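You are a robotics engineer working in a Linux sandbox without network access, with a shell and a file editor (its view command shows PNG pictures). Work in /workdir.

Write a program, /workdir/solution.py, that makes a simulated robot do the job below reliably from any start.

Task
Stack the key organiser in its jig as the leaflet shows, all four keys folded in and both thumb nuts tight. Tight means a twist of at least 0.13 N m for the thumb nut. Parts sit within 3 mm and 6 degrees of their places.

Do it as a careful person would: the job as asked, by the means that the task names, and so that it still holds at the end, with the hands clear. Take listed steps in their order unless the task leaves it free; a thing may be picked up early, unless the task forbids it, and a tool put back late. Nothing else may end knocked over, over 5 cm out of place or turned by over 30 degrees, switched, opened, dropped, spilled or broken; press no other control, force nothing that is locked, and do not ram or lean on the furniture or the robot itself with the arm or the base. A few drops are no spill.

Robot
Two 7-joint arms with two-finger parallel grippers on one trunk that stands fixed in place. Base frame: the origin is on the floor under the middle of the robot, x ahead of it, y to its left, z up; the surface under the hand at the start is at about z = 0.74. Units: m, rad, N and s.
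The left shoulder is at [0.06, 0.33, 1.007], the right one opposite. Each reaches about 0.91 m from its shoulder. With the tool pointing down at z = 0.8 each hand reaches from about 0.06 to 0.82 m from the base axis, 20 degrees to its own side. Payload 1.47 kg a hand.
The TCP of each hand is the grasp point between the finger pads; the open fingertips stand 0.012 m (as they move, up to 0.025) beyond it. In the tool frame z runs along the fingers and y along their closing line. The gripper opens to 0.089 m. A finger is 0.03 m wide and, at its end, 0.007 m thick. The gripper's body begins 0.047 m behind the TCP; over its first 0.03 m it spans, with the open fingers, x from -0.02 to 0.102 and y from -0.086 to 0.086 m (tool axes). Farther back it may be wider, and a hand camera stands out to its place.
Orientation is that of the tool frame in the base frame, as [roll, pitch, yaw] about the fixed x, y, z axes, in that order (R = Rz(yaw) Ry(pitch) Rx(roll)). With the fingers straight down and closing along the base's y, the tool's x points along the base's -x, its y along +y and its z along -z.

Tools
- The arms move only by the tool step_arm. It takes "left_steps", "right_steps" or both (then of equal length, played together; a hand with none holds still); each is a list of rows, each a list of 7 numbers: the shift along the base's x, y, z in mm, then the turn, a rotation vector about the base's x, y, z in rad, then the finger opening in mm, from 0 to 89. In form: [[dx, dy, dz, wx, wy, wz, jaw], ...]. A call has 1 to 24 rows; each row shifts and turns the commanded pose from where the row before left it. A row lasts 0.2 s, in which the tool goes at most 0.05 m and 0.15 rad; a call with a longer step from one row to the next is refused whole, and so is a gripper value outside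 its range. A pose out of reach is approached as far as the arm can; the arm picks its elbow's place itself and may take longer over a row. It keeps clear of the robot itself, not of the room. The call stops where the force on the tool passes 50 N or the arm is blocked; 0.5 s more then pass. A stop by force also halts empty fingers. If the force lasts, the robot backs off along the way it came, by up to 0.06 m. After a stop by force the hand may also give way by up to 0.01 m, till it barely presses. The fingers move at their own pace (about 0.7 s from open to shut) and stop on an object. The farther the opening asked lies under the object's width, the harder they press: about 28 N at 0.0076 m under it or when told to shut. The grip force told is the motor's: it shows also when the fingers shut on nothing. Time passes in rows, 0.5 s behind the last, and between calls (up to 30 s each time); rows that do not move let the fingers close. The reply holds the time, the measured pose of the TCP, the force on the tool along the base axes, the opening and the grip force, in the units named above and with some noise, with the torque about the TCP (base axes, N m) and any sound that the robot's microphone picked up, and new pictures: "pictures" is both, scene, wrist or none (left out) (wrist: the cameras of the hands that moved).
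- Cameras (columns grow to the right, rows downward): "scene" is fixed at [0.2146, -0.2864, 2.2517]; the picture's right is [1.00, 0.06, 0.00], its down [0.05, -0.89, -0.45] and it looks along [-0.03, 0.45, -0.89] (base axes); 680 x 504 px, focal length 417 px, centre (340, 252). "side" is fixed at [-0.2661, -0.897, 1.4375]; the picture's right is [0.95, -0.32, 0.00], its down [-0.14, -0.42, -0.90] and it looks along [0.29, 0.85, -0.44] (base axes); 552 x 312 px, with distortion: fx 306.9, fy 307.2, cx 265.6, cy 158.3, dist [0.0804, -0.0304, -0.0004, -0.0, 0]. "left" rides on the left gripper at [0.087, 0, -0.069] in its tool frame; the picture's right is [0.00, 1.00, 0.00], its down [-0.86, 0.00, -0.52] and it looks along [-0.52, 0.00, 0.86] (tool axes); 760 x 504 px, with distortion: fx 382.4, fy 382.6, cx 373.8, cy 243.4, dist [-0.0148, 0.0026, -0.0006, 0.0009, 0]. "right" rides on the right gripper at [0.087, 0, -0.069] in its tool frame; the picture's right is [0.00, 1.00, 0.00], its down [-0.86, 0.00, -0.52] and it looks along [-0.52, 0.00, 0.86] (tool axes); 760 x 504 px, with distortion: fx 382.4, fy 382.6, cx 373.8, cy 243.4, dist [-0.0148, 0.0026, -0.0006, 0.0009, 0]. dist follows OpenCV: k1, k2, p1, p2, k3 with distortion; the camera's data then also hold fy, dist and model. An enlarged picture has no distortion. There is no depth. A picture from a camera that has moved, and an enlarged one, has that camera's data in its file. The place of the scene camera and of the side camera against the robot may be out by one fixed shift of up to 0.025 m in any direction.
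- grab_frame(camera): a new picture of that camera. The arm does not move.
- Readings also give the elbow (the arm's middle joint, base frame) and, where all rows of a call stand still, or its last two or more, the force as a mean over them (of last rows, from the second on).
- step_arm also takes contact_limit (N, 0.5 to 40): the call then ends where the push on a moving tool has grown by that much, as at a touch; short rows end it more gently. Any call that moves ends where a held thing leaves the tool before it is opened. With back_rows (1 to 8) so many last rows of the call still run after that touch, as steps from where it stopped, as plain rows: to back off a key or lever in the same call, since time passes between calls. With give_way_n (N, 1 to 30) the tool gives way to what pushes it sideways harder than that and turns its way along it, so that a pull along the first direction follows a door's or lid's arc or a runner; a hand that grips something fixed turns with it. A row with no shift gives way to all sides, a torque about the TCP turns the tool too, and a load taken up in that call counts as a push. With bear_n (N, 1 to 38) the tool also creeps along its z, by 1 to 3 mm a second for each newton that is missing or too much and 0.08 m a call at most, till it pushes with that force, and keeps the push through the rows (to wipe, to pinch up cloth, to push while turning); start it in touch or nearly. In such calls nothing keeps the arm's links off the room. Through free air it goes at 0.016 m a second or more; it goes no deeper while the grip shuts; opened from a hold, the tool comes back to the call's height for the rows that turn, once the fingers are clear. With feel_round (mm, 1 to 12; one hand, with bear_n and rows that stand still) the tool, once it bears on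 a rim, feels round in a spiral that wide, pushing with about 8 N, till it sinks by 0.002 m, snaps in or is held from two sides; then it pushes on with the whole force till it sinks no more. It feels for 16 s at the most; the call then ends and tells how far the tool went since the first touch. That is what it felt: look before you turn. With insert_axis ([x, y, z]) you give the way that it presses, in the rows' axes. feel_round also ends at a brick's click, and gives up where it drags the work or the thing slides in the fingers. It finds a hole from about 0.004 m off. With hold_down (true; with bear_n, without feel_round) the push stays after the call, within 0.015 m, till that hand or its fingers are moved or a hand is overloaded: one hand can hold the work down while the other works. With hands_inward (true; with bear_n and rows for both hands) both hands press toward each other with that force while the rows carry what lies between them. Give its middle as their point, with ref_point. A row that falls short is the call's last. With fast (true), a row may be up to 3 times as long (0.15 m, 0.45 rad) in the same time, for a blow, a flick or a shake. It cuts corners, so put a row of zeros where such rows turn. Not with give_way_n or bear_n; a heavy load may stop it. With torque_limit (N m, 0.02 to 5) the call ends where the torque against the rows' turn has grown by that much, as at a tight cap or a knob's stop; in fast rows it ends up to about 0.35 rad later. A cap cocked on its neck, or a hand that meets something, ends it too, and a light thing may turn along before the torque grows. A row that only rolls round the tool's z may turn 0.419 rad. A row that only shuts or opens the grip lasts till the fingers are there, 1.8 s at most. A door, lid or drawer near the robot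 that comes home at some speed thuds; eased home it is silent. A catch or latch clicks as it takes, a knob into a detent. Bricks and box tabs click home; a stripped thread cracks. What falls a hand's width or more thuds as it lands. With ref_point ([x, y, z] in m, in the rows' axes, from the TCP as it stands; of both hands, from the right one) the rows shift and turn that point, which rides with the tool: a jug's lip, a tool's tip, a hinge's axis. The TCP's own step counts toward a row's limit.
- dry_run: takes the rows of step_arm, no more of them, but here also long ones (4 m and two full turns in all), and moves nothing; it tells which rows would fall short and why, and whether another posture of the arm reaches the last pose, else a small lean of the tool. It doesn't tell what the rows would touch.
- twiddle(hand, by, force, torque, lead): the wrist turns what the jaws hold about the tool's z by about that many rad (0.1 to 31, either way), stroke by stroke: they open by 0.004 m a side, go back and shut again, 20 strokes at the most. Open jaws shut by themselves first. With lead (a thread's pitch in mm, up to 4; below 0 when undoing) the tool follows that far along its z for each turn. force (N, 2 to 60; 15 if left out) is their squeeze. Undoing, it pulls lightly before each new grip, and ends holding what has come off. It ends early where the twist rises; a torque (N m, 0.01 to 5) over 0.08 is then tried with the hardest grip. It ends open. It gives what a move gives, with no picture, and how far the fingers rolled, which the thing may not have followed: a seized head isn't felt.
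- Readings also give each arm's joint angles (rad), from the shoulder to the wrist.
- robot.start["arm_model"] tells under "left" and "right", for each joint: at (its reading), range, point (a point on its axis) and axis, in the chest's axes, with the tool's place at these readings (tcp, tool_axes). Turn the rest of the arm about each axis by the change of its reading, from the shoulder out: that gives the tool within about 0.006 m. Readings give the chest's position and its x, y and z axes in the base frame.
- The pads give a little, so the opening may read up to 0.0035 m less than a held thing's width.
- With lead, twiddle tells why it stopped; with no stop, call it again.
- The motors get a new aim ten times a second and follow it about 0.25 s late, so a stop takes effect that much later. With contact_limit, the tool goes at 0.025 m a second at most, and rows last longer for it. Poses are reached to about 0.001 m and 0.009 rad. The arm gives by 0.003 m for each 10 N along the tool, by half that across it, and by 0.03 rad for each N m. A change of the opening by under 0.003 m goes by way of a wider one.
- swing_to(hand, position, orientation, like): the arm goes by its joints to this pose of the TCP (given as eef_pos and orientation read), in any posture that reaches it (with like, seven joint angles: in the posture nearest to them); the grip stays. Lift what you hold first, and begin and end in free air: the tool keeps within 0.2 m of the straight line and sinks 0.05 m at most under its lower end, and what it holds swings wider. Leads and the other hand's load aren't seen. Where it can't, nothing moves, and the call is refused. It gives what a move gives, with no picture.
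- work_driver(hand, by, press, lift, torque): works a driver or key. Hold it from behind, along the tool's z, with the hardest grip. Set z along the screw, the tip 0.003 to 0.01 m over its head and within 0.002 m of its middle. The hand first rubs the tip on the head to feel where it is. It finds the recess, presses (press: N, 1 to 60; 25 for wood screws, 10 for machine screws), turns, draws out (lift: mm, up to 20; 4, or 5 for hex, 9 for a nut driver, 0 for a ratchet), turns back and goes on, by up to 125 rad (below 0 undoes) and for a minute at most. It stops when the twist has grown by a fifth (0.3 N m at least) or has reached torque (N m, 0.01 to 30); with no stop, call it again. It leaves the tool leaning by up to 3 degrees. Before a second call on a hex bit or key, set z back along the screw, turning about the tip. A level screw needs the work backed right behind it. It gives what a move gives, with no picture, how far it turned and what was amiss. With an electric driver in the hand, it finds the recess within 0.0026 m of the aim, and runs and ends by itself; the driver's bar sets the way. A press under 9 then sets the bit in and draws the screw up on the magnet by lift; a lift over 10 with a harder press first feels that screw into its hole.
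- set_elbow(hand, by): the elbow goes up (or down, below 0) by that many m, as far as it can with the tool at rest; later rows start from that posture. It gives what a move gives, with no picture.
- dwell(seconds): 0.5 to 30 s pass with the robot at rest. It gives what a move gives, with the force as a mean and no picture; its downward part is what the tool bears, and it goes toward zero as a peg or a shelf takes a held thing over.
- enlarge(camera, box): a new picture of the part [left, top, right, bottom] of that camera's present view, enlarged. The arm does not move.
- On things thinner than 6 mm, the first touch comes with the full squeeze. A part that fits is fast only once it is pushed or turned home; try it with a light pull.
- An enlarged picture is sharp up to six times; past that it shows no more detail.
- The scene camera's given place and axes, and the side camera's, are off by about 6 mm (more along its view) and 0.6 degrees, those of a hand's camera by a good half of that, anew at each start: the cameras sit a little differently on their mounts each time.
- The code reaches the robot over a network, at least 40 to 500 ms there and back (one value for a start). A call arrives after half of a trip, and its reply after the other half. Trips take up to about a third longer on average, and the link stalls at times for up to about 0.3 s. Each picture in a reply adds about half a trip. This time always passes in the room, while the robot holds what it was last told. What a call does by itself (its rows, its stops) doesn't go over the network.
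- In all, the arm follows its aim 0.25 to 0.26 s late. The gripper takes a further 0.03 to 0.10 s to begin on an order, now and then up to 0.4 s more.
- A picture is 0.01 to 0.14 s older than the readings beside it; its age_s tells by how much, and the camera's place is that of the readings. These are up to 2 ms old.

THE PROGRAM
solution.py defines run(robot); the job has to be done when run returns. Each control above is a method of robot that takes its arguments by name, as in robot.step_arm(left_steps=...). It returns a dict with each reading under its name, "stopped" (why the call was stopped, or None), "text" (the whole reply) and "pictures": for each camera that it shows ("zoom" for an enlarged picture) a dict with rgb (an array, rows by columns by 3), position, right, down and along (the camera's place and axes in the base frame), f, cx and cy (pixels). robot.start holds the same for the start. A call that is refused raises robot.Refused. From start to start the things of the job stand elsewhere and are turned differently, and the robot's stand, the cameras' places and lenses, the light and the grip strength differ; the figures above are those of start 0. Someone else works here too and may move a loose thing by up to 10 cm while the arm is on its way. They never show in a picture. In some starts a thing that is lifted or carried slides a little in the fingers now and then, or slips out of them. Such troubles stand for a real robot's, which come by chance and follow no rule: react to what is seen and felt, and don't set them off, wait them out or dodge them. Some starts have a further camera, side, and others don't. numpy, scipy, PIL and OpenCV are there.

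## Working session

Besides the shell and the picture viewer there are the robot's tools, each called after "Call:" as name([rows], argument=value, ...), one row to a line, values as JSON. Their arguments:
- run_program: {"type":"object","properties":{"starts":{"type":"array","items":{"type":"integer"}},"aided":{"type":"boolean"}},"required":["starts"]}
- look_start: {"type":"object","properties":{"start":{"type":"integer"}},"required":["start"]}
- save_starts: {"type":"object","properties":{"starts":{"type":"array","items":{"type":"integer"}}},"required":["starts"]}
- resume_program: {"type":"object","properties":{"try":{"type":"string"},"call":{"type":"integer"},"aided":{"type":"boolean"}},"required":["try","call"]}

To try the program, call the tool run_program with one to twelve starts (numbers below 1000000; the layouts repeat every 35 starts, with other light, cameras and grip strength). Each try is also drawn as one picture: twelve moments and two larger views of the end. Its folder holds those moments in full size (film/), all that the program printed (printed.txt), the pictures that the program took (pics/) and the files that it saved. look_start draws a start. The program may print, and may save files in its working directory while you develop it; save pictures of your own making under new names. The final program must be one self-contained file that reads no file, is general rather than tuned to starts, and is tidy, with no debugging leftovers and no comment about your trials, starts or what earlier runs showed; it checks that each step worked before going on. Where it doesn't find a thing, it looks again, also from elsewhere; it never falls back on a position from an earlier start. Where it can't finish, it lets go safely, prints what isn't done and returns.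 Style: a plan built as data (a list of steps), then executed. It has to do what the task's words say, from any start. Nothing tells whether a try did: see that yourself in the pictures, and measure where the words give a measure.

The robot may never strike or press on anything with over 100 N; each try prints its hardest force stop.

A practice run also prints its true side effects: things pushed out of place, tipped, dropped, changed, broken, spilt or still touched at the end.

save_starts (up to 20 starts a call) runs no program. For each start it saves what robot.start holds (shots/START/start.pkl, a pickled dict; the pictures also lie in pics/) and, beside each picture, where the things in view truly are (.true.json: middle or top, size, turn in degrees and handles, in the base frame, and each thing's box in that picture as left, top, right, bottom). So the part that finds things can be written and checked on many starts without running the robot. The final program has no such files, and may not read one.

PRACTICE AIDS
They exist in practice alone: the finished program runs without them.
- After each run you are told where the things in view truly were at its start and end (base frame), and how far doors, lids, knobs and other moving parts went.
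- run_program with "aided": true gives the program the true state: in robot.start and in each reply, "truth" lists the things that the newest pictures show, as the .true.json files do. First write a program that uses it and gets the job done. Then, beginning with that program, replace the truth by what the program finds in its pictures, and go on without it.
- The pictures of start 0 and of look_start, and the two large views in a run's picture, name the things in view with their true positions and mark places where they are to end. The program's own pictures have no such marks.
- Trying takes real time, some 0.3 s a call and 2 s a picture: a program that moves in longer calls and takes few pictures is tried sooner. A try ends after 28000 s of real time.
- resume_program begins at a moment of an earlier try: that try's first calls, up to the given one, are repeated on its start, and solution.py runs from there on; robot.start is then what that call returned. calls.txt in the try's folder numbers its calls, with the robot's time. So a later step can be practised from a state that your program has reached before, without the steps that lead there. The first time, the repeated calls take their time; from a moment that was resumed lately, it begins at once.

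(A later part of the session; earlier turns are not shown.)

Call:
run_program(starts=[195,196,199,200,202,204,205,207,208,209,182,186], aided=false)

```text
start 195: the program ran to its end; ended at 853 s after 279 calls; force stops 0; side effects: none; picture: runs/033_start195/film.png
truly, at the start (base frame, m): red key middle [0.638, 0.229, 0.758], turned -72.0 degrees; blue key middle [0.726, 0.257, 0.758], turned -72.0 degrees; yellow key middle [0.595, 0.215, 0.758], turned -72.0 degrees; green key middle [0.682, 0.243, 0.758], turned -72.0 degrees; white spacer middle [0.688, -0.122, 0.757], turned -94.0 degrees; white spacer middle [0.683, -0.182, 0.757], turned -94.0 degrees; orange top bar middle [0.741, -0.156, 0.758], turned -94.0 degrees; thumb nut middle [0.542, -0.025, 0.745], turned 136.0 degrees; thumb nut middle [0.576, 0.067, 0.745], turned 77.0 degrees; ribbed beech board middle [0.66, 0.236, 0.748], turned -72.0 degrees; camera middle [0.605, -0.355, 0.781], turned -90.0 degrees; bottom bar middle [0.68, 0.065, 0.768], turned -90.0 degrees
truly, at the end (base frame, m): red key middle [0.68, 0.094, 0.761], turned -90.0 degrees; blue key middle [0.68, 0.035, 0.761], turned 91.0 degrees; yellow key middle [0.679, 0.094, 0.769], turned -91.0 degrees; green key middle [0.68, 0.035, 0.769], turned 90.0 degrees; white spacer middle [0.681, 0.02, 0.765], turned -7.0 degrees; orange top bar middle [0.68, 0.065, 0.773], turned -90.0 degrees; thumb nut middle [0.68, 0.02, 0.78], turned 121.0 degrees; thumb nut middle [0.68, 0.11, 0.78], turned 68.0 degrees; recorder middle [0.625, -0.665, 0.767], turned -90.0 degrees; camera middle [0.605, -0.355, 0.781], turned -90.0 degrees; blue plug middle [0.72, -0.452, 0.746], turned 0.0 degrees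; white plug middle [0.755, -0.427, 0.746], turned 0.0 degrees; yellow plug middle [0.79, -0.407, 0.746], turned 0.0 degrees
0.2
  278 see_held [ 0.3  0.  -1.2] h0 s0
  284 insert True [-0.1 -0.3 -0. ] F[-0.1, -0.4, 1.0]
  288 on_post [-0.4 -0.4  0. ] h-0 s0
  301 pick l green key c0.2 direct slant0 held[ 0.4  0.  -1.3] gap22.1 roll114 tw0.1
  308 see_held [ 0.3  0.  -1.3] h0 s0
  317 feel 7.4
  317 insert True [-0.7  0.4 -0.1] F[0.3, -0.2, 0.8]
  321 on_post [-1.2  0.4  0. ] h-0 s0
  swung yellow key -0.4 agree 0.66
  swung green key -0.3 agree 0.74
  335 unwind l twist 0.57 err 0.3
  358 pick r top bar c1.1 direct slant6 held[-0.   0.  -4.1] gap22.1 roll109 tw0.0
  364 see_held [-0.3  0.  -4.2] h180 s6
  369 jog -0.2
  369 insert True [-0.2  0.3 -0.2] F[0.4, -1.0, 0.7]
  373 on_post [0.4 0.  0. ] h-0 s0
  380 unwind r twist 0.57 err 0.1
  398 pick l thumb nut c0.0 direct slant0 held[-0.8  0.   0.8] gap16.6 roll177 tw0.1
  402 see_held [-1.4  0.   0.7] h-180 s0
  407 insert True [-0.1  0.2  4.4] F[-1.0, -0.1, -0.4]
  411 on_post [-0.4  0.4  3. ] h-0 s10
  416 straddle l [-0.3 -0.5  3.2] s0.5
  445 twiddle 7.994  s0.3
  448 straddle l [-0.5  0.2  3.8] s0.3
  484 twiddle 7.994  s0.3
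  487 straddle l [ 0.3 -0.6  3.5] s0.3
  515 twiddle 7.994  s0.6
  517 straddle l [0.1 0.3 3.3] s0.3
  552 twiddle 7.994  s0.4
  554 straddle l [-0.4 -0.3  3.9] s0.3
  579 twiddle 4.677 the twist at the wrist rose to the torque asked for s0.1
  583 on_post [-0.3 -0.3  0. ] h-0 s0
  583 screw True torque 0.06
  600 pick l thumb nut c0.0 direct slant0 held[0.1 0.  1.3] gap17.9 roll176 tw0.1
  605 see_held [0.  0.  1.3] h-180 s0
  608 insert True [-0.2 -0.3  4.3] F[0.5, 0.1, 0.0]
  613 on_post [ 0.4 -0.4  3. ] h-0 s10
  618 straddle l [-0.   0.   3.6] s0.1
  646 twiddle 7.994  s0.5
  653 home_in [-0.4 -0.5]
  654 straddle l [ 0.3 -0.1  4.3] s0.0
  690 twiddle 7.994  s0.3
  692 straddle l [0.2 0.3 3.6] s0.3
  720 twiddle 7.994  s0.4
  723 straddle l [-0.1  0.3  3. ] s0.3
  758 twiddle 7.994  s0.3
  766 home_in [ 0.3 -0.8]
  767 straddle l [0.7 0.2 3.9] s0.2
  792 twiddle 4.573 the twist at the wrist rose to the torque asked for s0.2
  796 on_post [0.2 0.2 0. ] h-0 s0
  796 screw True torque 0.06
  804 straddle l [ 0.1 -0.4  4.3] s0.3
  817 twiddle 0.593 the twist at the wrist rose to the torque asked for s0.4
  821 on_post [-0.3 -0.3  0. ] h-0 s0
  821 screw True torque 0.2
  828 straddle l [ 0.2 -0.5  3.9] s0.1
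  843 twiddle 0.96 the twist at the wrist rose to the torque asked for s0.2
  847 on_post [ 0.3 -0.5  0. ] h-0 s0
  847 screw True torque 0.2
The key organiser is stacked and both nuts are tight.

start 196: the program ran to its end; ended at 923 s after 335 calls; force stops 0; side effects: none; picture: runs/033_start196/film.png
truly, at the start (base frame, m): red key middle [0.603, 0.252, 0.758], turned -89.0 degrees; blue key middle [0.695, 0.253, 0.758], turned -89.0 degrees; yellow key middle [0.557, 0.251, 0.758], turned -89.0 degrees; green key middle [0.649, 0.252, 0.758], turned -89.0 degrees; white spacer middle [0.693, -0.08, 0.757], turned -90.0 degrees; white spacer middle [0.693, -0.14, 0.757], turned -90.0 degrees; orange top bar middle [0.749, -0.11, 0.758], turned -90.0 degrees; thumb nut middle [0.512, 0.053, 0.745], turned 114.0 degrees; thumb nut middle [0.58, 0.009, 0.745], turned 3.0 degrees; ribbed beech board middle [0.626, 0.252, 0.748], turned -89.0 degrees; bottom bar middle [0.68, 0.065, 0.768], turned -90.0 degrees; ribbed beech board middle [0.683, -0.111, 0.748], turned -90.0 degrees; camera middle [0.605, -0.355, 0.781], turned -90.0 degrees
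truly, at the end (base frame, m): red key middle [0.68, 0.094, 0.761], turned -90.0 degrees; blue key middle [0.68, 0.036, 0.761], turned 88.0 degrees; yellow key middle [0.679, 0.094, 0.769], turned -91.0 degrees; green key middle [0.68, 0.036, 0.769], turned 90.0 degrees; white spacer middle [0.679, 0.109, 0.765], turned -125.0 degrees; white spacer middle [0.68, 0.02, 0.765], turned -112.0 degrees; orange top bar middle [0.68, 0.065, 0.773], turned -90.0 degrees; thumb nut middle [0.68, 0.11, 0.78], turned 96.0 degrees; thumb nut middle [0.68, 0.02, 0.78], turned -13.0 degrees; recorder middle [0.625, -0.665, 0.767], turned -90.0 degrees; camera middle [0.605, -0.355, 0.781], turned -90.0 degrees; blue plug middle [0.72, -0.452, 0.746], turned 0.0 degrees; white plug middle [0.755, -0.427, 0.746], turned 0.0 degrees; ribbed beech board middle [0.626, 0.252, 0.748], turned -89.0 degrees; yellow plug middle [0.79, -0.407, 0.746], turned 0.0 degrees
 0.2
  311 pick l yellow key c0.3 direct slant0 held[-0.9  0.  -0.7] gap22.0 roll98 tw0.3
  316 see_held [-0.8  0.  -0.7] h-0 s0
  324 insert True [ 0.4 -0.  -0.2] F[-1.7, 1.1, 4.8]
  329 on_post [0.4 0.4 0. ] h0 s0
  344 pick l green key c0.3 direct slant0 held[-0.5  0.  -1.3] gap21.7 roll97 tw0.2
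  352 see_held [-5.  0.  0.] h1 s6
  362 feel 15.9
  362 insert True [-3.6 -0.1 -2.8] F[-0.5, 0.3, 0.2]
  366 on_post [-0.8 -0.   0. ] h0 s0
  swung yellow key -0.4 agree 0.66
  swung green key -0.7 agree 0.73
  382 unwind l twist 0.68 err 0.3
  407 pick r top bar c1.5 direct slant6 held[ 0.9  0.  -5.1] gap21.8 roll107 tw0.0
  413 see_held [ 1.2  0.  -5. ] h-0 s6
  419 jog 0.3
  419 insert True [0.2 0.  0.3] F[-1.0, -0.7, 0.6]
  423 on_post [0.4 0.4 0. ] h0 s0
  432 unwind r twist 0.57 err 0.0
  453 pick l thumb nut c0.0 direct slant0 held[0.3 0.  0.5] gap17.8 roll181 tw0.1
  458 see_held [0.2 0.  0.5] h-180 s0
  461 insert True [-0.2  0.1  4.6] F[0.1, -0.7, 0.4]
  465 on_post [ 0.4 -0.4  4. ] h0 s7
  472 straddle l [ 1.1 -0.7  3.3] s0.2
  500 twiddle 7.994  s0.4
  502 straddle l [-0.2 -0.1  4.3] s0.3
  538 twiddle 7.994  s0.6
  541 straddle l [0.4 0.4 4.3] s0.1
  569 twiddle 7.994  s0.1
  576 straddle l [ 0.1 -0.2  3. ] s0.1
  611 twiddle 7.994  s0.3
  615 straddle l [-0.1 -0.1  3.6] s0.2
  648 twiddle 5.48 the twist at the wrist rose to the torque asked for s0.5
  651 on_post [-0.5 -0.   0. ] h0 s0
  651 screw True torque 0.06
  667 pick l thumb nut c0.0 direct slant0 held[-0.2  0.   0.6] gap17.7 roll182 tw0.1
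  671 see_held [-0.3  0.   0.6] h180 s0
  674 insert True [0.  0.1 4.4] F[-0.2, 0.5, 0.9]
  680 on_post [0.4 0.  3. ] h0 s10
  690 straddle l [ 0.5 -0.2  3.6] s0.2
  718 twiddle 7.994  s0.2
  720 straddle l [-0.7 -0.3  4. ] s0.2
  756 twiddle 7.994  s0.3
  758 straddle l [0.3 0.1 3.9] s0.2
  786 twiddle 7.994  s0.2
  788 straddle l [0.1 0.2 4.1] s0.4
  824 twiddle 7.994  s0.6
  832 straddle l [ 0.1 -0.4  3.8] s0.3
  858 twiddle 4.922 the twist at the wrist rose to the torque asked for s0.1
  862 on_post [0.2 0.2 0. ] h0 s0
  862 screw True torque 0.06
  869 straddle l [ 0.7 -0.5  3.9] s0.1
  882 twiddle 0.716 the twist at the wrist rose to the torque asked for s0.3
  888 on_post [0.2 0.2 0. ] h0 s0
  888 screw True torque 0.2
  899 straddle l [0.5 0.6 3.5] s0.1
  912 twiddle 0.593 the twist at the wrist rose to the torque asked for s0.2
  916 on_post [ 0.5 -0.5  0. ] h0 s0
  916 screw True torque 0.2
The key organiser is stacked and both nuts are tight.

start 199: the program ran to its end; ended at 961 s after 314 calls; force stops 0; side effects: none; picture: runs/033_start199/film.png
truly, at the start (base frame, m): red key middle [0.659, 0.173, 0.758], turned -91.0 degrees; blue key middle [0.751, 0.172, 0.758], turned -91.0 degrees; yellow key middle [0.613, 0.173, 0.758], turned -91.0 degrees; green key middle [0.705, 0.173, 0.758], turned -91.0 degrees; white spacer middle [0.679, -0.183, 0.757], turned -89.0 degrees; white spacer middle [0.68, -0.243, 0.757], turned -89.0 degrees; orange top bar middle [0.736, -0.212, 0.758], turned -89.0 degrees; thumb nut middle [0.548, -0.302, 0.745], turned 171.0 degrees; thumb nut middle [0.529, -0.066, 0.745], turned -54.0 degrees; ribbed beech board middle [0.682, 0.172, 0.748], turned -91.0 degrees; ribbed beech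 board middle [0.67, -0.213, 0.748], turned -89.0 degrees; bottom bar middle [0.68, -0.035, 0.768], turned -90.0 degrees
truly, at the end (base frame, m): red key middle [0.681, -0.006, 0.761], turned -89.0 degrees; blue key middle [0.68, -0.064, 0.761], turned 90.0 degrees; yellow key middle [0.68, -0.005, 0.769], turned -89.0 degrees; green key middle [0.68, -0.064, 0.769], turned 90.0 degrees; orange top bar middle [0.68, -0.034, 0.773], turned -90.0 degrees; thumb nut middle [0.68, -0.08, 0.78], turned 166.0 degrees; thumb nut middle [0.68, 0.01, 0.78], turned -80.0 degrees; camera middle [0.605, -0.455, 0.781], turned -90.0 degrees; recorder middle [0.625, -0.765, 0.767], turned -90.0 degrees; blue plug middle [0.72, -0.552, 0.746], turned 0.0 degrees; white plug middle [0.755, -0.527, 0.746], turned 0.0 degrees; yellow plug middle [0.79, -0.507, 0.746], turned 0.0 degrees; microphone middle [0.77, -0.385, 0.82], turned -90.0 degrees; red plug middle [0.825, -0.495, 0.746], turned 0.0 degrees

  319 pick l yellow key c0.3 direct slant2 held[-0.4  0.  -1.2] gap22.0 roll103 tw0.0
  326 see_held [-0.4  0.  -1.2] h0 s2
  334 insert True [0.3 0.3 0.2] F[-1.3, 0.4, 3.9]
  339 on_post [0. 0. 0.] h-0 s0
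  362 pick l green key c1.5 direct slant9 held[-0.   0.  -0.8] gap22.1 roll282 tw0.4
  374 see_held [-0.   0.  -0.8] h180 s9
  385 insert True [0.4 0.7 0.1] F[0.1, -0.5, 0.6]
  389 on_post [-0.   0.4  0. ] h-0 s0
  swung yellow key -0.4 agree 0.70
  swung green key -1.1 agree 0.79
  403 unwind l twist 0.44 err 0.4
  427 pick r top bar c0.3 direct slant0 held[-1.   0.  -5.1] gap22.1 roll99 tw0.0
  434 see_held [-1.   0.  -5.1] h0 s0
  456 jog -0.1
  456 insert True [-0.1 -0.2 -0.1] F[0.7, -0.4, 1.6]
  460 on_post [ 0.8 -0.4  0. ] h-0 s0
  478 pick r thumb nut c0.1 direct slant2 held[-0.7  0.   0.8] gap18.0 roll179 tw0.2
  485 see_held [-0.3  0.   0.9] h-180 s2
  491 insert True [0.5 0.3 4.5] F[0.7, 0.7, 0.7]
  496 on_post [0. 0. 4.] h-0 s7
  501 straddle r [-0.1 -0.   4.4] s0.2
  529 twiddle 7.994  s0.6
  533 straddle r [-0.3  0.1  3.9] s0.1
  569 twiddle 7.994  s0.2
  572 straddle r [-0.3 -0.3  4.1] s0.2
  601 twiddle 7.994  s0.2
  606 straddle r [-0.5 -0.9  4.4] s0.2
  642 twiddle 7.994  s0.6
  644 straddle r [ 0.2 -0.4  3.9] s0.3
  678 twiddle 5.48 the twist at the wrist rose to the torque asked for s0.5
  682 on_post [0.2 0.  0. ] h-0 s0
  682 screw True torque 0.06
  700 pick r thumb nut c0.0 direct slant0 held[0.8 0.  0.9] gap17.6 roll183 tw0.0
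  708 see_held [0.8 0.  0.9] h180 s0
  712 insert True [-0.3 -0.2  4.3] F[0.2, -0.5, 0.6]
  716 on_post [-0.4  0.4  4. ] h-0 s0
  723 straddle r [ 0.1 -0.4  4.4] s0.2
  751 twiddle 7.994  s0.2
  755 straddle r [ 0.1 -0.6  4.1] s0.2
  791 twiddle 7.994  s0.3
  795 straddle r [-0.2 -0.2  3.8] s0.2
  823 twiddle 7.994  s0.2
  827 straddle r [-0.5 -0.   3.2] s0.1
  862 twiddle 7.994  s0.4
  865 straddle r [ 0.1 -0.3  4.1] s0.1
  891 twiddle 4.765 the twist at the wrist rose to the torque asked for s0.1
  896 on_post [-0.2 -0.3  0. ] h-0 s0
  896 screw True torque 0.06
  904 straddle r [-0.5  0.3  4.1] s0.1
  918 twiddle 0.716 the twist at the wrist rose to the torque asked for s0.1
  922 on_post [-0.3  0.2  0. ] h-0 s0
  922 screw True torque 0.2
  932 straddle r [-0.1  0.2  3.9] s0.0
  946 twiddle 0.611 the twist at the wrist rose to the torque asked for s0.0
  951 on_post [-0.2  0.3  0. ] h-0 s0
  951 screw True torque 0.2
  959 unwind r twist 0.44 err 0.0
The key organiser is stacked and both nuts are tight.

start 200: the program ran to its end; ended at 1122 s after 395 calls; force stops 0; side effects: none; picture: runs/033_start200/film.png
truly, at the start (base frame, m): red key middle [0.608, 0.209, 0.758], turned -81.0 degrees; blue key middle [0.699, 0.224, 0.758], turned -81.0 degrees; yellow key middle [0.563, 0.202, 0.758], turned -81.0 degrees; green key middle [0.654, 0.216, 0.758], turned -81.0 degrees; white spacer middle [0.613, -0.105, 0.757], turned -92.0 degrees; white spacer middle [0.611, -0.165, 0.757], turned -92.0 degrees; orange top bar middle [0.668, -0.137, 0.758], turned -92.0 degrees; thumb nut middle [0.731, -0.079, 0.745], turned -72.0 degrees; thumb nut middle [0.58, -0.021, 0.745], turned -118.0 degrees; ribbed beech board middle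 [0.602, -0.135, 0.748], turned -92.0 degrees; camera middle [0.605, -0.405, 0.781], turned -90.0 degrees; microphone middle [0.77, -0.335, 0.82], turned -90.0 degrees; bottom bar middle [0.68, 0.015, 0.768], turned -90.0 degrees; blue plug middle [0.72, -0.502, 0.746], turned 0.0 degrees; white plug middle [0.755, -0.477, 0.746], turned 0.0 degrees; ribbed beech board middle [0.631, 0.213, 0.748], turned -81.0 degrees
truly, at the end (base frame, m): red key middle [0.68, 0.044, 0.761], turned -89.0 degrees; blue key middle [0.679, -0.015, 0.761], turned 92.0 degrees; yellow key middle [0.68, 0.044, 0.769], turned -90.0 degrees; green key middle [0.68, -0.015, 0.769], turned 90.0 degrees; white spacer middle [0.68, 0.059, 0.765], turned -33.0 degrees; white spacer middle [0.68, -0.031, 0.765], turned -64.0 degrees; orange top bar middle [0.68, 0.014, 0.773], turned -90.0 degrees; thumb nut middle [0.68, -0.03, 0.78], turned -90.0 degrees; thumb nut middle [0.68, 0.06, 0.78], turned -133.0 degrees; camera middle [0.605, -0.405, 0.781], turned -90.0 degrees; recorder middle [0.625, -0.715, 0.767], turned -90.0 degrees; microphone middle [0.77, -0.335, 0.82], turned -90.0 degrees
pick l yellow key c0.3 direct slant0 held[-0.4  0.  -1.1] gap22.0 roll111 tw0.3
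  460 see_held [-0.3  0.  -1.1] h0 s0
  465 insert True [-0.8  0.1 -0. ] F[-0.2, 1.0, 0.1]
  469 on_post [-0.8  0.   0. ] h0 s0
  489 pick l green key c0.7 direct slant2 held[ 0.6  0.  -1.2] gap22.1 roll108 tw0.3
  499 see_held [ 0.6  0.  -1.2] h0 s2
  506 insert True [ 0.1  0.9 -0. ] F[-0.2, -0.2, 0.4]
  510 on_post [0.  0.8 0. ] h0 s0
  swung yellow key -0.1 agree 0.71
  swung green key 0.4 agree 0.79
  528 unwind l twist 0.85 err 0.3
  552 pick r top bar c0.5 direct slant4 held[ 0.6  0.  -3.7] gap21.9 roll110 tw0.0
  562 see_held [ 0.9  0.  -3.6] h-0 s4
  579 jog -0.0
  579 insert True [ 0.8 -0.1 -0. ] F[-0.1, 0.6, -0.4]
  583 on_post [ 1.2 -0.4  0. ] h0 s0
  592 unwind r twist 0.52 err 0.1
  614 pick l thumb nut c0.0 direct slant0 held[1.8 0.  1.3] gap17.8 roll184 tw0.2
  618 see_held [1.7 0.  1.3] h180 s0
  622 insert True [ 0.2 -0.5  4.2] F[1.0, -0.4, -0.1]
  626 on_post [ 0.4 -0.4  4. ] h0 s0
  635 straddle l [ 0.4 -0.4  4.1] s0.1
  664 twiddle 7.994  s0.2
  671 straddle l [0.1 0.6 4.1] s0.1
  706 twiddle 7.994  s0.5
  711 straddle l [ 0.5 -0.3  2.5] s0.2
  739 twiddle 7.994  s0.7
  742 straddle l [0.6 0.3 3.6] s0.4
  777 twiddle 7.994  s0.4
  781 straddle l [-0.4  0.1  4.4] s0.5
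  813 twiddle 5.655 the twist at the wrist rose to the torque asked for s0.4
  818 on_post [0.5 0.2 0. ] h0 s0
  818 screw True torque 0.06
  853 pick r thumb nut c0.3 direct slant4 held[1.1 0.  1.9] gap17.6 roll190 tw0.1
  858 see_held [0.8 0.  1.9] h-180 s4
  864 insert True [ 0.1 -0.6  4.1] F[0.5, 0.2, 0.6]
  868 on_post [-0.4  0.   2. ] h0 s10
  872 straddle r [-0.   0.1  4.3] s0.2
  900 twiddle 7.994  s0.3
  904 straddle r [-0.4 -0.   4.3] s0.4
  939 twiddle 7.994  s0.6
  942 straddle r [ 0.3 -0.3  3.4] s0.3
  971 twiddle 7.994  s0.5
  973 straddle r [0.3 0.1 4. ] s0.2
  1008 twiddle 7.994  s0.3
  1010 straddle r [0.8 0.1 4.1] s0.3
  1043 twiddle 5.69 the twist at the wrist rose to the torque asked for s0.3
  1047 on_post [ 0.5 -0.   0. ] h0 s0
  1047 screw True torque 0.06
  1054 straddle r [ 0.4 -0.3  3.9] s0.3
  1068 twiddle 0.716 the twist at the wrist rose to the torque asked for s0.2
  1073 on_post [-0.  -0.3  0. ] h0 s0
  1073 screw True torque 0.2
  1095 straddle l [-0.1 -0.4  3.5] s0.2
  1110 twiddle 0.977 the twist at the wrist rose to the torque asked for s0.5
  1116 on_post [ 0.5 -0.3  0. ] h0 s0
  1116 screw True torque 0.2
The key organiser is stacked and both nuts are tight.

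start 202: the program ran to its end; ended at 1031 s after 323 calls; force stops 0; side effects: none; picture: runs/033_start202/film.png
truly, at the start (base frame, m): red key middle [0.644, 0.263, 0.758], turned -80.0 degrees; blue key middle [0.735, 0.278, 0.758], turned -80.0 degrees; yellow key middle [0.599, 0.255, 0.758], turned -80.0 degrees; green key middle [0.689, 0.271, 0.758], turned -80.0 degrees; white spacer middle [0.664, -0.03, 0.757], turned -93.0 degrees; white spacer middle [0.661, -0.09, 0.757], turned -93.0 degrees; orange top bar middle [0.718, -0.063, 0.758], turned -93.0 degrees; thumb nut middle [0.793, -0.122, 0.745], turned 138.0 degrees; thumb nut middle [0.682, 0.119, 0.745], turned 125.0 degrees; ribbed beech board middle [0.652, -0.06, 0.748], turned -93.0 degrees; camera middle [0.655, -0.305, 0.781], turned -90.0 degrees; ribbed beech board middle [0.667, 0.266, 0.748], turned -80.0 degrees
truly, at the end (base frame, m): red key middle [0.73, 0.144, 0.761], turned -89.0 degrees; blue key middle [0.73, 0.086, 0.761], turned 92.0 degrees; yellow key middle [0.73, 0.144, 0.769], turned -91.0 degrees; green key middle [0.73, 0.086, 0.769], turned 90.0 degrees; white spacer middle [0.73, 0.16, 0.765], turned -70.0 degrees; white spacer middle [0.731, 0.07, 0.765], turned -71.0 degrees; orange top bar middle [0.73, 0.115, 0.773], turned -90.0 degrees; thumb nut middle [0.73, 0.07, 0.78], turned 154.0 degrees; thumb nut middle [0.73, 0.16, 0.78], turned 100.0 degrees; camera middle [0.655, -0.305, 0.781], turned -90.0 degrees; blue plug middle [0.77, -0.402, 0.746], turned 0.0 degrees; ribbed beech board middle [0.667, 0.266, 0.748], turned -80.0 degrees
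 gap21.9 roll105 tw0.1
  327 see_held [-0.2  0.  -0.9] h0 s0
  332 insert True [ 0.3 -0.9  0.3] F[-0.4, 0.1, -0.4]
  337 on_post [ 0.  -0.8  0. ] h0 s0
  356 pick l green key c0.8 direct slant2 held[-1.2  0.  -0.9] gap22.0 roll103 tw0.1
  364 see_held [-1.3  0.  -0.9] h1 s2
  385 feel 7.1
  385 insert True [0.3 1.2 0.2] F[0.9, -0.9, -1.0]
  392 on_post [0.4 1.2 0. ] h0 s0
  swung yellow key -0.2 agree 0.69
  swung green key -0.0 agree 0.75
  413 approach c4.9 [718.3 -63.6 756. ] h-93 s0
  420 pick l top bar c4.9 direct slant22 held[3.9 0.  0.1] gap21.9 roll117 tw0.2
  426 see_held [3.1 0.  2. ] h0 s23
  436 jog 0.5
  436 insert True [-0.6 -0.6  0.5] F[-0.2, 0.9, 0.5]
  441 on_post [-1.2 -0.4  0. ] h0 s0
  461 pick l thumb nut c0.0 direct slant0 held[-1.   0.   0.8] gap17.9 roll189 tw0.1
  467 see_held [-1.1  0.   0.8] h180 s0
  492 feel 3.8
  492 insert True [-0.   1.1  2.6] F[1.6, -0.1, 4.9]
  501 on_post [-0.4  0.4  3. ] h0 s10
  511 straddle l [-0.   0.1  4.2] s0.4
  540 twiddle 7.994  s0.3
  544 straddle l [0.4 0.3 3. ] s0.4
  580 twiddle 7.994  s0.2
  585 straddle l [-0.7 -0.   3.3] s0.2
  613 twiddle 7.994  s0.4
  620 straddle l [-0.3 -0.3  4.3] s0.3
  656 twiddle 7.994  s0.5
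  665 home_in [-0.2 -0.6]
  666 straddle l [0.9 0.5 3.2] s0.2
  699 twiddle 5.48 the twist at the wrist rose to the torque asked for s0.1
  704 on_post [-0.2  0.3  0. ] h0 s0
  704 screw True torque 0.06
  746 pick r thumb nut c3.6 direct slant15 held[-1.3  0.   4. ] gap17.5 roll226 tw0.1
  754 see_held [-1.2  0.   4.1] h180 s15
  763 home_in [-0.4  0.5]
  765 insert True [ 0.5 -0.7  4.6] F[-0.4, 0.2, 0.1]
  770 on_post [0.4 0.  4. ] h0 s0
  791 straddle l [0.3 0.  4. ] s0.6
  819 twiddle 7.994  s0.3
  822 straddle l [ 0.3 -0.   3.8] s0.7
  857 twiddle 7.994  s0.8
  861 straddle l [-0.3  0.4  3.7] s0.4
  890 twiddle 7.994  s0.8
  893 straddle l [ 0.3 -0.5  3.1] s0.3
  929 twiddle 7.994  s0.6
  932 straddle l [ 0.3 -0.   4.2] s0.3
  966 twiddle 5.899 the twist at the wrist rose to the torque asked for s0.6
  971 on_post [ 0.2 -0.2  0. ] h0 s0
  971 screw True torque 0.06
  977 straddle l [ 0.2 -0.5  3.9] s0.6
  991 twiddle 0.716 the twist at the wrist rose to the torque asked for s0.5
  996 on_post [ 0.2 -0.3  0. ] h0 s0
  996 screw True torque 0.2
  1005 straddle l [ 0.1 -0.   4.4] s0.1
  1020 twiddle 0.96 the twist at the wrist rose to the torque asked for s0.4
  1025 on_post [0.2 0.  0. ] h0 s0
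  1025 screw True torque 0.2
The key organiser is stacked and both nuts are tight.

start 204: the program ran to its end; ended at 1032 s after 360 calls; force stops 0; side effects: none; picture: runs/033_start204/film.png
truly, at the start (base frame, m): red key middle [0.648, 0.135, 0.758], turned -105.0 degrees; blue key middle [0.737, 0.112, 0.758], turned -105.0 degrees; yellow key middle [0.604, 0.147, 0.758], turned -105.0 degrees; green key middle [0.693, 0.124, 0.758], turned -105.0 degrees; white spacer middle [0.687, -0.171, 0.757], turned -99.0 degrees; white spacer middle [0.677, -0.23, 0.757], turned -99.0 degrees; orange top bar middle [0.737, -0.209, 0.758], turned -99.0 degrees; thumb nut middle [0.567, -0.044, 0.745], turned 124.0 degrees; thumb nut middle [0.542, -0.186, 0.745], turned 20.0 degrees; camera middle [0.605, -0.455, 0.781], turned -90.0 degrees; ribbed beech board middle [0.672, -0.199, 0.748], turned -99.0 degrees; microphone middle [0.77, -0.385, 0.82], turned -90.0 degrees; bottom bar middle [0.68, -0.035, 0.768], turned -90.0 degrees; blue plug middle [0.72, -0.552, 0.746], turned 0.0 degrees; white plug middle [0.755, -0.527, 0.746], turned 0.0 degrees; yellow plug middle [0.79, -0.507, 0.746], turned 0.0 degrees
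truly, at the end (base frame, m): red key middle [0.68, -0.006, 0.761], turned -91.0 degrees; blue key middle [0.68, -0.064, 0.761], turned 91.0 degrees; yellow key middle [0.68, -0.006, 0.769], turned -92.0 degrees; green key middle [0.68, -0.064, 0.769], turned 90.0 degrees; white spacer middle [0.68, 0.01, 0.765], turned -90.0 degrees; white spacer middle [0.68, -0.08, 0.765], turned -86.0 degrees; orange top bar middle [0.68, -0.035, 0.773], turned -90.0 degrees; thumb nut middle [0.68, 0.01, 0.78], turned 100.0 degrees; thumb nut middle [0.68, -0.08, 0.78], turned 6.0 degrees; camera middle [0.605, -0.455, 0.781], turned -90.0 degrees; recorder middle [0.625, -0.765, 0.767], turned -90.0 degrees; blue plug middle [0.72, -0.552, 0.746], turned 0.0 degrees; white plug middle [0.755, -0.527, 0.746], turned 0.0 degrees; yellow plug middle [0.79, -0.507, 0.746], turned 0.0 degrees; microphone middle [0.77, -0.385, 0.82], turned -90.0 degrees; red plug middle [0.825, -0.495, 0.746], turned 0.0 degrees
gree 0.77
  373 pick l yellow key c0.3 direct slant2 held[ 0.1  0.  -2.3] gap22.1 roll92 tw0.4
  379 see_held [ 0.3  0.  -2.3] h-0 s2
  405 feel 6.6
  405 insert True [ 1.4 -0.  -0.9] F[1.4, 4.2, 5.2]
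  412 on_post [ 0.4 -0.4  0. ] h0 s0
  436 pick l green key c1.5 direct slant9 held[-1.2  0.  -0.9] gap22.0 roll272 tw0.2
  448 see_held [-1.6  0.  -1. ] h-179 s9
  458 feel 7.4
  458 insert True [ 1.1  0.7 -0.2] F[-0.5, -0.5, 0.9]
  462 on_post [1.2 0.4 0. ] h0 s0
  swung yellow key -1.2 agree 0.69
  swung green key 0.2 agree 0.77
  502 pick r top bar c0.2 direct slant0 held[ 1.3  0.  -5.2] gap22.2 roll109 tw0.0
  510 see_held [ 1.5  0.  -5.1] h-180 s0
  516 jog 0.2
  516 insert True [1.5 0.5 0.2] F[-0.1, -0.5, 0.1]
  522 on_post [1.2 0.4 0. ] h0 s0
  538 pick r thumb nut c0.1 direct slant2 held[0.3 0.  1.2] gap17.8 roll179 tw0.1
  543 see_held [-0.1  0.   1.1] h-180 s2
  552 insert True [0.4 0.2 4.2] F[0.3, 0.7, 0.3]
  556 on_post [-0.4  0.   4. ] h0 s7
  566 straddle r [ 0.1 -0.2  4.1] s0.1
  595 twiddle 7.994  s0.5
  597 straddle r [-0.2  0.7  3.5] s0.3
  632 twiddle 7.994  s0.8
  635 straddle r [-0.6  1.3  3.6] s0.1
  663 twiddle 7.994  s0.1
  671 home_in [-0.2 -1.1]
  672 straddle r [-0.5 -0.5  2.7] s0.1
  707 twiddle 7.994  s0.4
  710 straddle r [-0.   0.   3.7] s0.2
  742 twiddle 5.48 the twist at the wrist rose to the torque asked for s0.5
  746 on_post [0.2 0.3 0. ] h0 s0
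  746 screw True torque 0.06
  770 pick r thumb nut c0.0 direct slant0 held[-0.3  0.   0.8] gap17.9 roll177 tw0.1
  775 see_held [-0.5  0.   0.7] h-180 s0
  779 insert True [0.3 0.5 4.3] F[0.3, -0.7, 0.6]
  784 on_post [0.  0.4 4. ] h0 s0
  798 straddle r [ 0.8 -0.1  3.4] s0.1
  825 twiddle 7.994  s0.4
  827 straddle r [-0.2  0.2  4.4] s0.1
  862 twiddle 7.994  s0.6
  866 straddle r [ 0.1 -0.3  4.1] s0.2
  894 twiddle 7.994  s0.4
  898 straddle r [ 0.2 -0.   4.4] s0.2
  934 twiddle 7.994  s0.6
  936 straddle r [-0.1 -0.5  4. ] s0.2
  969 twiddle 5.655 the twist at the wrist rose to the torque asked for s0.2
  973 on_post [ 0.5 -0.2  0. ] h0 s0
  973 screw True torque 0.06
  979 straddle r [ 0.2 -0.4  4.1] s0.2
  993 twiddle 0.716 the twist at the wrist rose to the torque asked for s0.2
  997 on_post [-0.3 -0.5  0. ] h0 s0
  997 screw True torque 0.2
  1006 straddle r [-0.3  1.1  3.3] s0.1
  1022 twiddle 1.065 the twist at the wrist rose to the torque asked for s0.2
  1026 on_post [0.5 0.2 0. ] h0 s0
  1026 screw True torque 0.2
The key organiser is stacked and both nuts are tight.

start 205: the program ran to its end; ended at 914 s after 309 calls; force stops 0; side effects: none; picture: runs/033_start205/film.png
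truly, at the start (base frame, m): red key middle [0.613, 0.225, 0.758], turned -81.0 degrees; blue key middle [0.704, 0.24, 0.758], turned -81.0 degrees; yellow key middle [0.567, 0.218, 0.758], turned -81.0 degrees; green key middle [0.658, 0.232, 0.758], turned -81.0 degrees; white spacer middle [0.68, -0.11, 0.757], turned -90.0 degrees; white spacer middle [0.68, -0.17, 0.757], turned -90.0 degrees; orange top bar middle [0.736, -0.14, 0.758], turned -90.0 degrees; thumb nut middle [0.542, -0.093, 0.745], turned 104.0 degrees; thumb nut middle [0.758, 0.037, 0.745], turned 0.0 degrees; ribbed beech board middle [0.636, 0.228, 0.748], turned -81.0 degrees; ribbed beech board middle [0.67, -0.14, 0.748], turned -90.0 degrees; camera middle [0.605, -0.355, 0.781], turned -90.0 degrees; bottom bar middle [0.68, 0.065, 0.768], turned -90.0 degrees; microphone middle [0.77, -0.285, 0.82], turned -90.0 degrees
truly, at the end (base frame, m): red key middle [0.68, 0.094, 0.761], turned -90.0 degrees; blue key middle [0.68, 0.036, 0.761], turned 90.0 degrees; yellow key middle [0.68, 0.095, 0.769], turned -89.0 degrees; green key middle [0.68, 0.036, 0.769], turned 90.0 degrees; orange top bar middle [0.68, 0.065, 0.773], turned -89.0 degrees; thumb nut middle [0.68, 0.11, 0.78], turned 94.0 degrees; thumb nut middle [0.68, 0.02, 0.78], turned -23.0 degrees; recorder middle [0.625, -0.665, 0.767], turned -90.0 degrees; camera middle [0.605, -0.355, 0.781], turned -90.0 degrees; blue plug middle [0.72, -0.452, 0.746], turned 0.0 degrees; white plug middle [0.755, -0.427, 0.746], turned 0.0 degrees; yellow plug middle [0.79, -0.407, 0.746], turned 0.0 degrees
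0.47 err 0.5
  313 unwind l twist 0.80 err 0.2
  321 find_parts [679.8  65.  740. ] h90 s0 | thu[542 -93 740] top[ 736 -140  756] thu[758  37 740] gre[661 197 748]
  swung blue key 1.2 agree 0.71
  swung yellow key -1.0 agree 0.68
  369 pick l green key c0.1 direct slant0 held[-0.2  0.   0.6] gap21.8 roll149 tw0.3
  374 see_held [-0.1  0.   0.6] h1 s0
  384 insert True [-0.6  0.2 -0.2] F[-0.9, 1.0, 5.0]
  388 on_post [-0.4  0.4  0. ] h-0 s0
  swung yellow key -0.3 agree 0.70
  swung green key -0.1 agree 0.77
  403 unwind l twist 0.71 err 0.2
  424 pick r top bar c1.1 direct slant6 held[ 0.3  0.  -4.2] gap21.8 roll106 tw0.1
  431 see_held [ 0.3  0.  -4.1] h-0 s6
  437 jog -0.4
  437 insert True [ 0.   0.4 -0.4] F[-1.0, 0.8, 3.7]
  441 on_post [ 0.4 -0.   0. ] h-0 s0
  464 pick l thumb nut c0.0 direct slant0 held[-0.6  0.   1.3] gap17.6 roll181 tw0.1
  470 see_held [-0.9  0.   1.2] h-180 s0
  473 insert True [-0.3  0.2  4.6] F[0.2, -0.8, 1.4]
  476 on_post [-0.4  0.4  3. ] h-0 s10
  481 straddle l [-0.1  0.4  3.6] s0.1
  510 twiddle 7.994  s0.6
  516 straddle l [ 0.1 -0.4  3.2] s0.2
  552 twiddle 7.994  s0.6
  554 straddle l [-0.3  0.1  3.9] s0.1
  582 twiddle 7.994  s0.6
  584 straddle l [ 0.1 -0.4  3.8] s0.3
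  618 twiddle 7.994  s0.4
  620 straddle l [0.7 0.  4. ] s0.2
  653 twiddle 5.48 the twist at the wrist rose to the torque asked for s0.3
  657 on_post [ 0.5 -0.3  0. ] h-0 s0
  657 screw True torque 0.06
  671 pick l thumb nut c1.4 direct slant9 held[-0.3  0.   2.8] gap16.9 roll183 tw0.0
  674 see_held [-0.4  0.   2.8] h180 s9
  681 insert True [-0.2  0.1  4.5] F[0.3, -0.3, -0.4]
  685 on_post [0. 0. 3.] h-0 s10
  689 straddle l [-0.2 -0.1  4.1] s0.1
  718 twiddle 7.994  s0.3
  719 straddle l [-0.2  0.3  3.8] s0.2
  755 twiddle 7.994  s0.1
  757 straddle l [0.2 0.  4. ] s0.1
  785 twiddle 7.994  s0.6
  788 straddle l [ 0.5 -0.5  3.3] s0.3
  821 twiddle 7.994  s0.6
  826 straddle l [ 0.1 -0.2  3.6] s0.3
  852 twiddle 4.939 the twist at the wrist rose to the torque asked for s0.5
  856 on_post [ 0.3 -0.   0. ] h-0 s0
  856 screw True torque 0.06
  860 straddle l [-0.   0.2  3.8] s0.1
  873 twiddle 0.716 the twist at the wrist rose to the torque asked for s0.1
  877 on_post [ 0.5 -0.3  0. ] h-0 s0
  877 screw True torque 0.2
  884 straddle l [0.1 0.1 3.2] s0.2
  905 twiddle 1.117 the twist at the wrist rose to the torque asked for s0.2
  909 on_post [-0.  -0.2  0. ] h-0 s0
  909 screw True torque 0.2
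The key organiser is stacked and both nuts are tight.

start 207: the program ran to its end; ended at 975 s after 284 calls; force stops 0; side effects: none; picture: runs/033_start207/film.png
truly, at the start (base frame, m): red key middle [0.678, 0.332, 0.758], turned -95.0 degrees; blue key middle [0.77, 0.324, 0.758], turned -95.0 degrees; yellow key middle [0.632, 0.336, 0.758], turned -95.0 degrees; green key middle [0.724, 0.328, 0.758], turned -95.0 degrees; white spacer middle [0.675, -0.058, 0.757], turned -87.0 degrees; white spacer middle [0.679, -0.118, 0.757], turned -87.0 degrees; orange top bar middle [0.733, -0.085, 0.758], turned -87.0 degrees; thumb nut middle [0.612, -0.126, 0.753], turned 40.0 degrees; thumb nut middle [0.684, -0.21, 0.745], turned 127.0 degrees; ribbed beech board middle [0.667, -0.088, 0.748], turned -87.0 degrees; camera middle [0.655, -0.305, 0.781], turned -90.0 degrees
truly, at the end (base frame, m): red key middle [0.73, 0.144, 0.761], turned -89.0 degrees; blue key middle [0.73, 0.086, 0.761], turned 90.0 degrees; yellow key middle [0.73, 0.144, 0.769], turned -89.0 degrees; green key middle [0.73, 0.086, 0.769], turned 90.0 degrees; white spacer middle [0.73, 0.16, 0.765], turned -67.0 degrees; white spacer middle [0.73, 0.07, 0.765], turned -136.0 degrees; orange top bar middle [0.73, 0.115, 0.773], turned -90.0 degrees; thumb nut middle [0.73, 0.16, 0.78], turned 33.0 degrees; thumb nut middle [0.73, 0.07, 0.78], turned -148.0 degrees; camera middle [0.655, -0.305, 0.781], turned -90.0 degrees; ribbed beech board middle [0.701, 0.33, 0.748], turned -95.0 degrees
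2
  337 see_held [-0.   0.  -1.7] h180 s0
  344 insert True [0.1 0.2 0.1] F[0.0, 0.8, 0.9]
  349 on_post [0.4 0.  0. ] h-0 s0
  367 pick l green key c0.8 direct slant2 held[ 0.7  0.  -0.6] gap21.9 roll264 tw0.2
  378 see_held [ 0.8  0.  -0.6] h180 s2
  389 feel 13.8
  389 insert True [0.1 1.7 0.6] F[2.2, -0.5, -0.7]
  394 on_post [-0.   0.4  0. ] h-0 s0
  swung yellow key 0.1 agree 0.68
  swung green key -0.6 agree 0.77
  407 approach c8.1 [732.9 -84.6 756. ] h93 s0
  414 pick l top bar c8.1 direct slant29 held[-0.4  0.   0.1] gap22.2 roll124 tw0.3
  420 see_held [-0.4  0.   0.1] h180 s28
  427 jog -0.5
  427 insert True [-0.3 -0.8 -0.5] F[-1.5, 0.3, 4.5]
  433 on_post [ 0.  -0.4  0. ] h-0 s0
  451 pick l thumb nut c0.3 direct slant4 held[-0.3  0.   1.6] gap17.5 roll180 tw0.1
  459 see_held [-0.2  0.   1.7] h-180 s4
  463 insert True [ 0.4 -0.   4.8] F[-0.5, -0.5, 0.6]
  468 on_post [-0.4 -0.4  2. ] h-0 s10
  474 straddle l [0.4 0.2 4.3] s0.4
  502 twiddle 7.994  s0.9
  508 straddle l [-0.2  0.3  3.8] s0.2
  544 twiddle 7.994  s0.2
  546 straddle l [-1.   0.3  3.6] s0.2
  575 twiddle 7.994  s0.1
  578 straddle l [-0.3 -0.4  3.9] s0.1
  614 twiddle 7.994  s0.6
  618 straddle l [ 0.2 -0.   3.7] s0.2
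  644 twiddle 4.765 the twist at the wrist rose to the torque asked for s0.3
  649 on_post [ 0.2 -0.5  0. ] h-0 s0
  649 screw True torque 0.06
  672 approach c4.8 [ 684.2 -210.4  740. ] h90 s0
  680 pick r thumb nut c4.8 direct slant15 held[1.4 0.  4.3] gap17.7 roll111 tw0.1
  688 see_held [1.1 0.  4.3] h180 s15
  692 insert True [0.5 0.1 4.5] F[0.5, 0.9, 0.2]
  697 on_post [ 0.  -0.4  4. ] h-0 s0
  718 straddle l [ 0.3 -0.1  4.3] s0.8
  747 twiddle 7.994  s0.7
  750 straddle l [0.1 0.4 4. ] s0.4
  786 twiddle 7.994  s0.8
  790 straddle l [-0.3  0.2  3.9] s0.4
  818 twiddle 7.994  s0.8
  828 home_in [ 0.1 -0.6]
  829 straddle l [ 0.6 -0.9  3.4] s0.5
  866 twiddle 7.994  s0.8
  874 straddle l [-0.5 -0.   3.6] s0.2
  909 twiddle 5.411 the twist at the wrist rose to the torque asked for s0.5
  913 on_post [0.3 0.  0. ] h-0 s0
  913 screw True torque 0.06
  919 straddle l [-0.1  0.6  4.4] s0.5
  933 twiddle 0.716 the twist at the wrist rose to the torque asked for s0.3
  938 on_post [ 0.2 -0.2  0. ] h-0 s0
  938 screw True torque 0.2
  950 straddle l [ 0.  -0.2  3.6] s0.0
  965 twiddle 1.065 the twist at the wrist rose to the torque asked for s0.5
  970 on_post [-0.2 -0.   0. ] h-0 s0
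  970 screw True torque 0.2
The key organiser is stacked and both nuts are tight.

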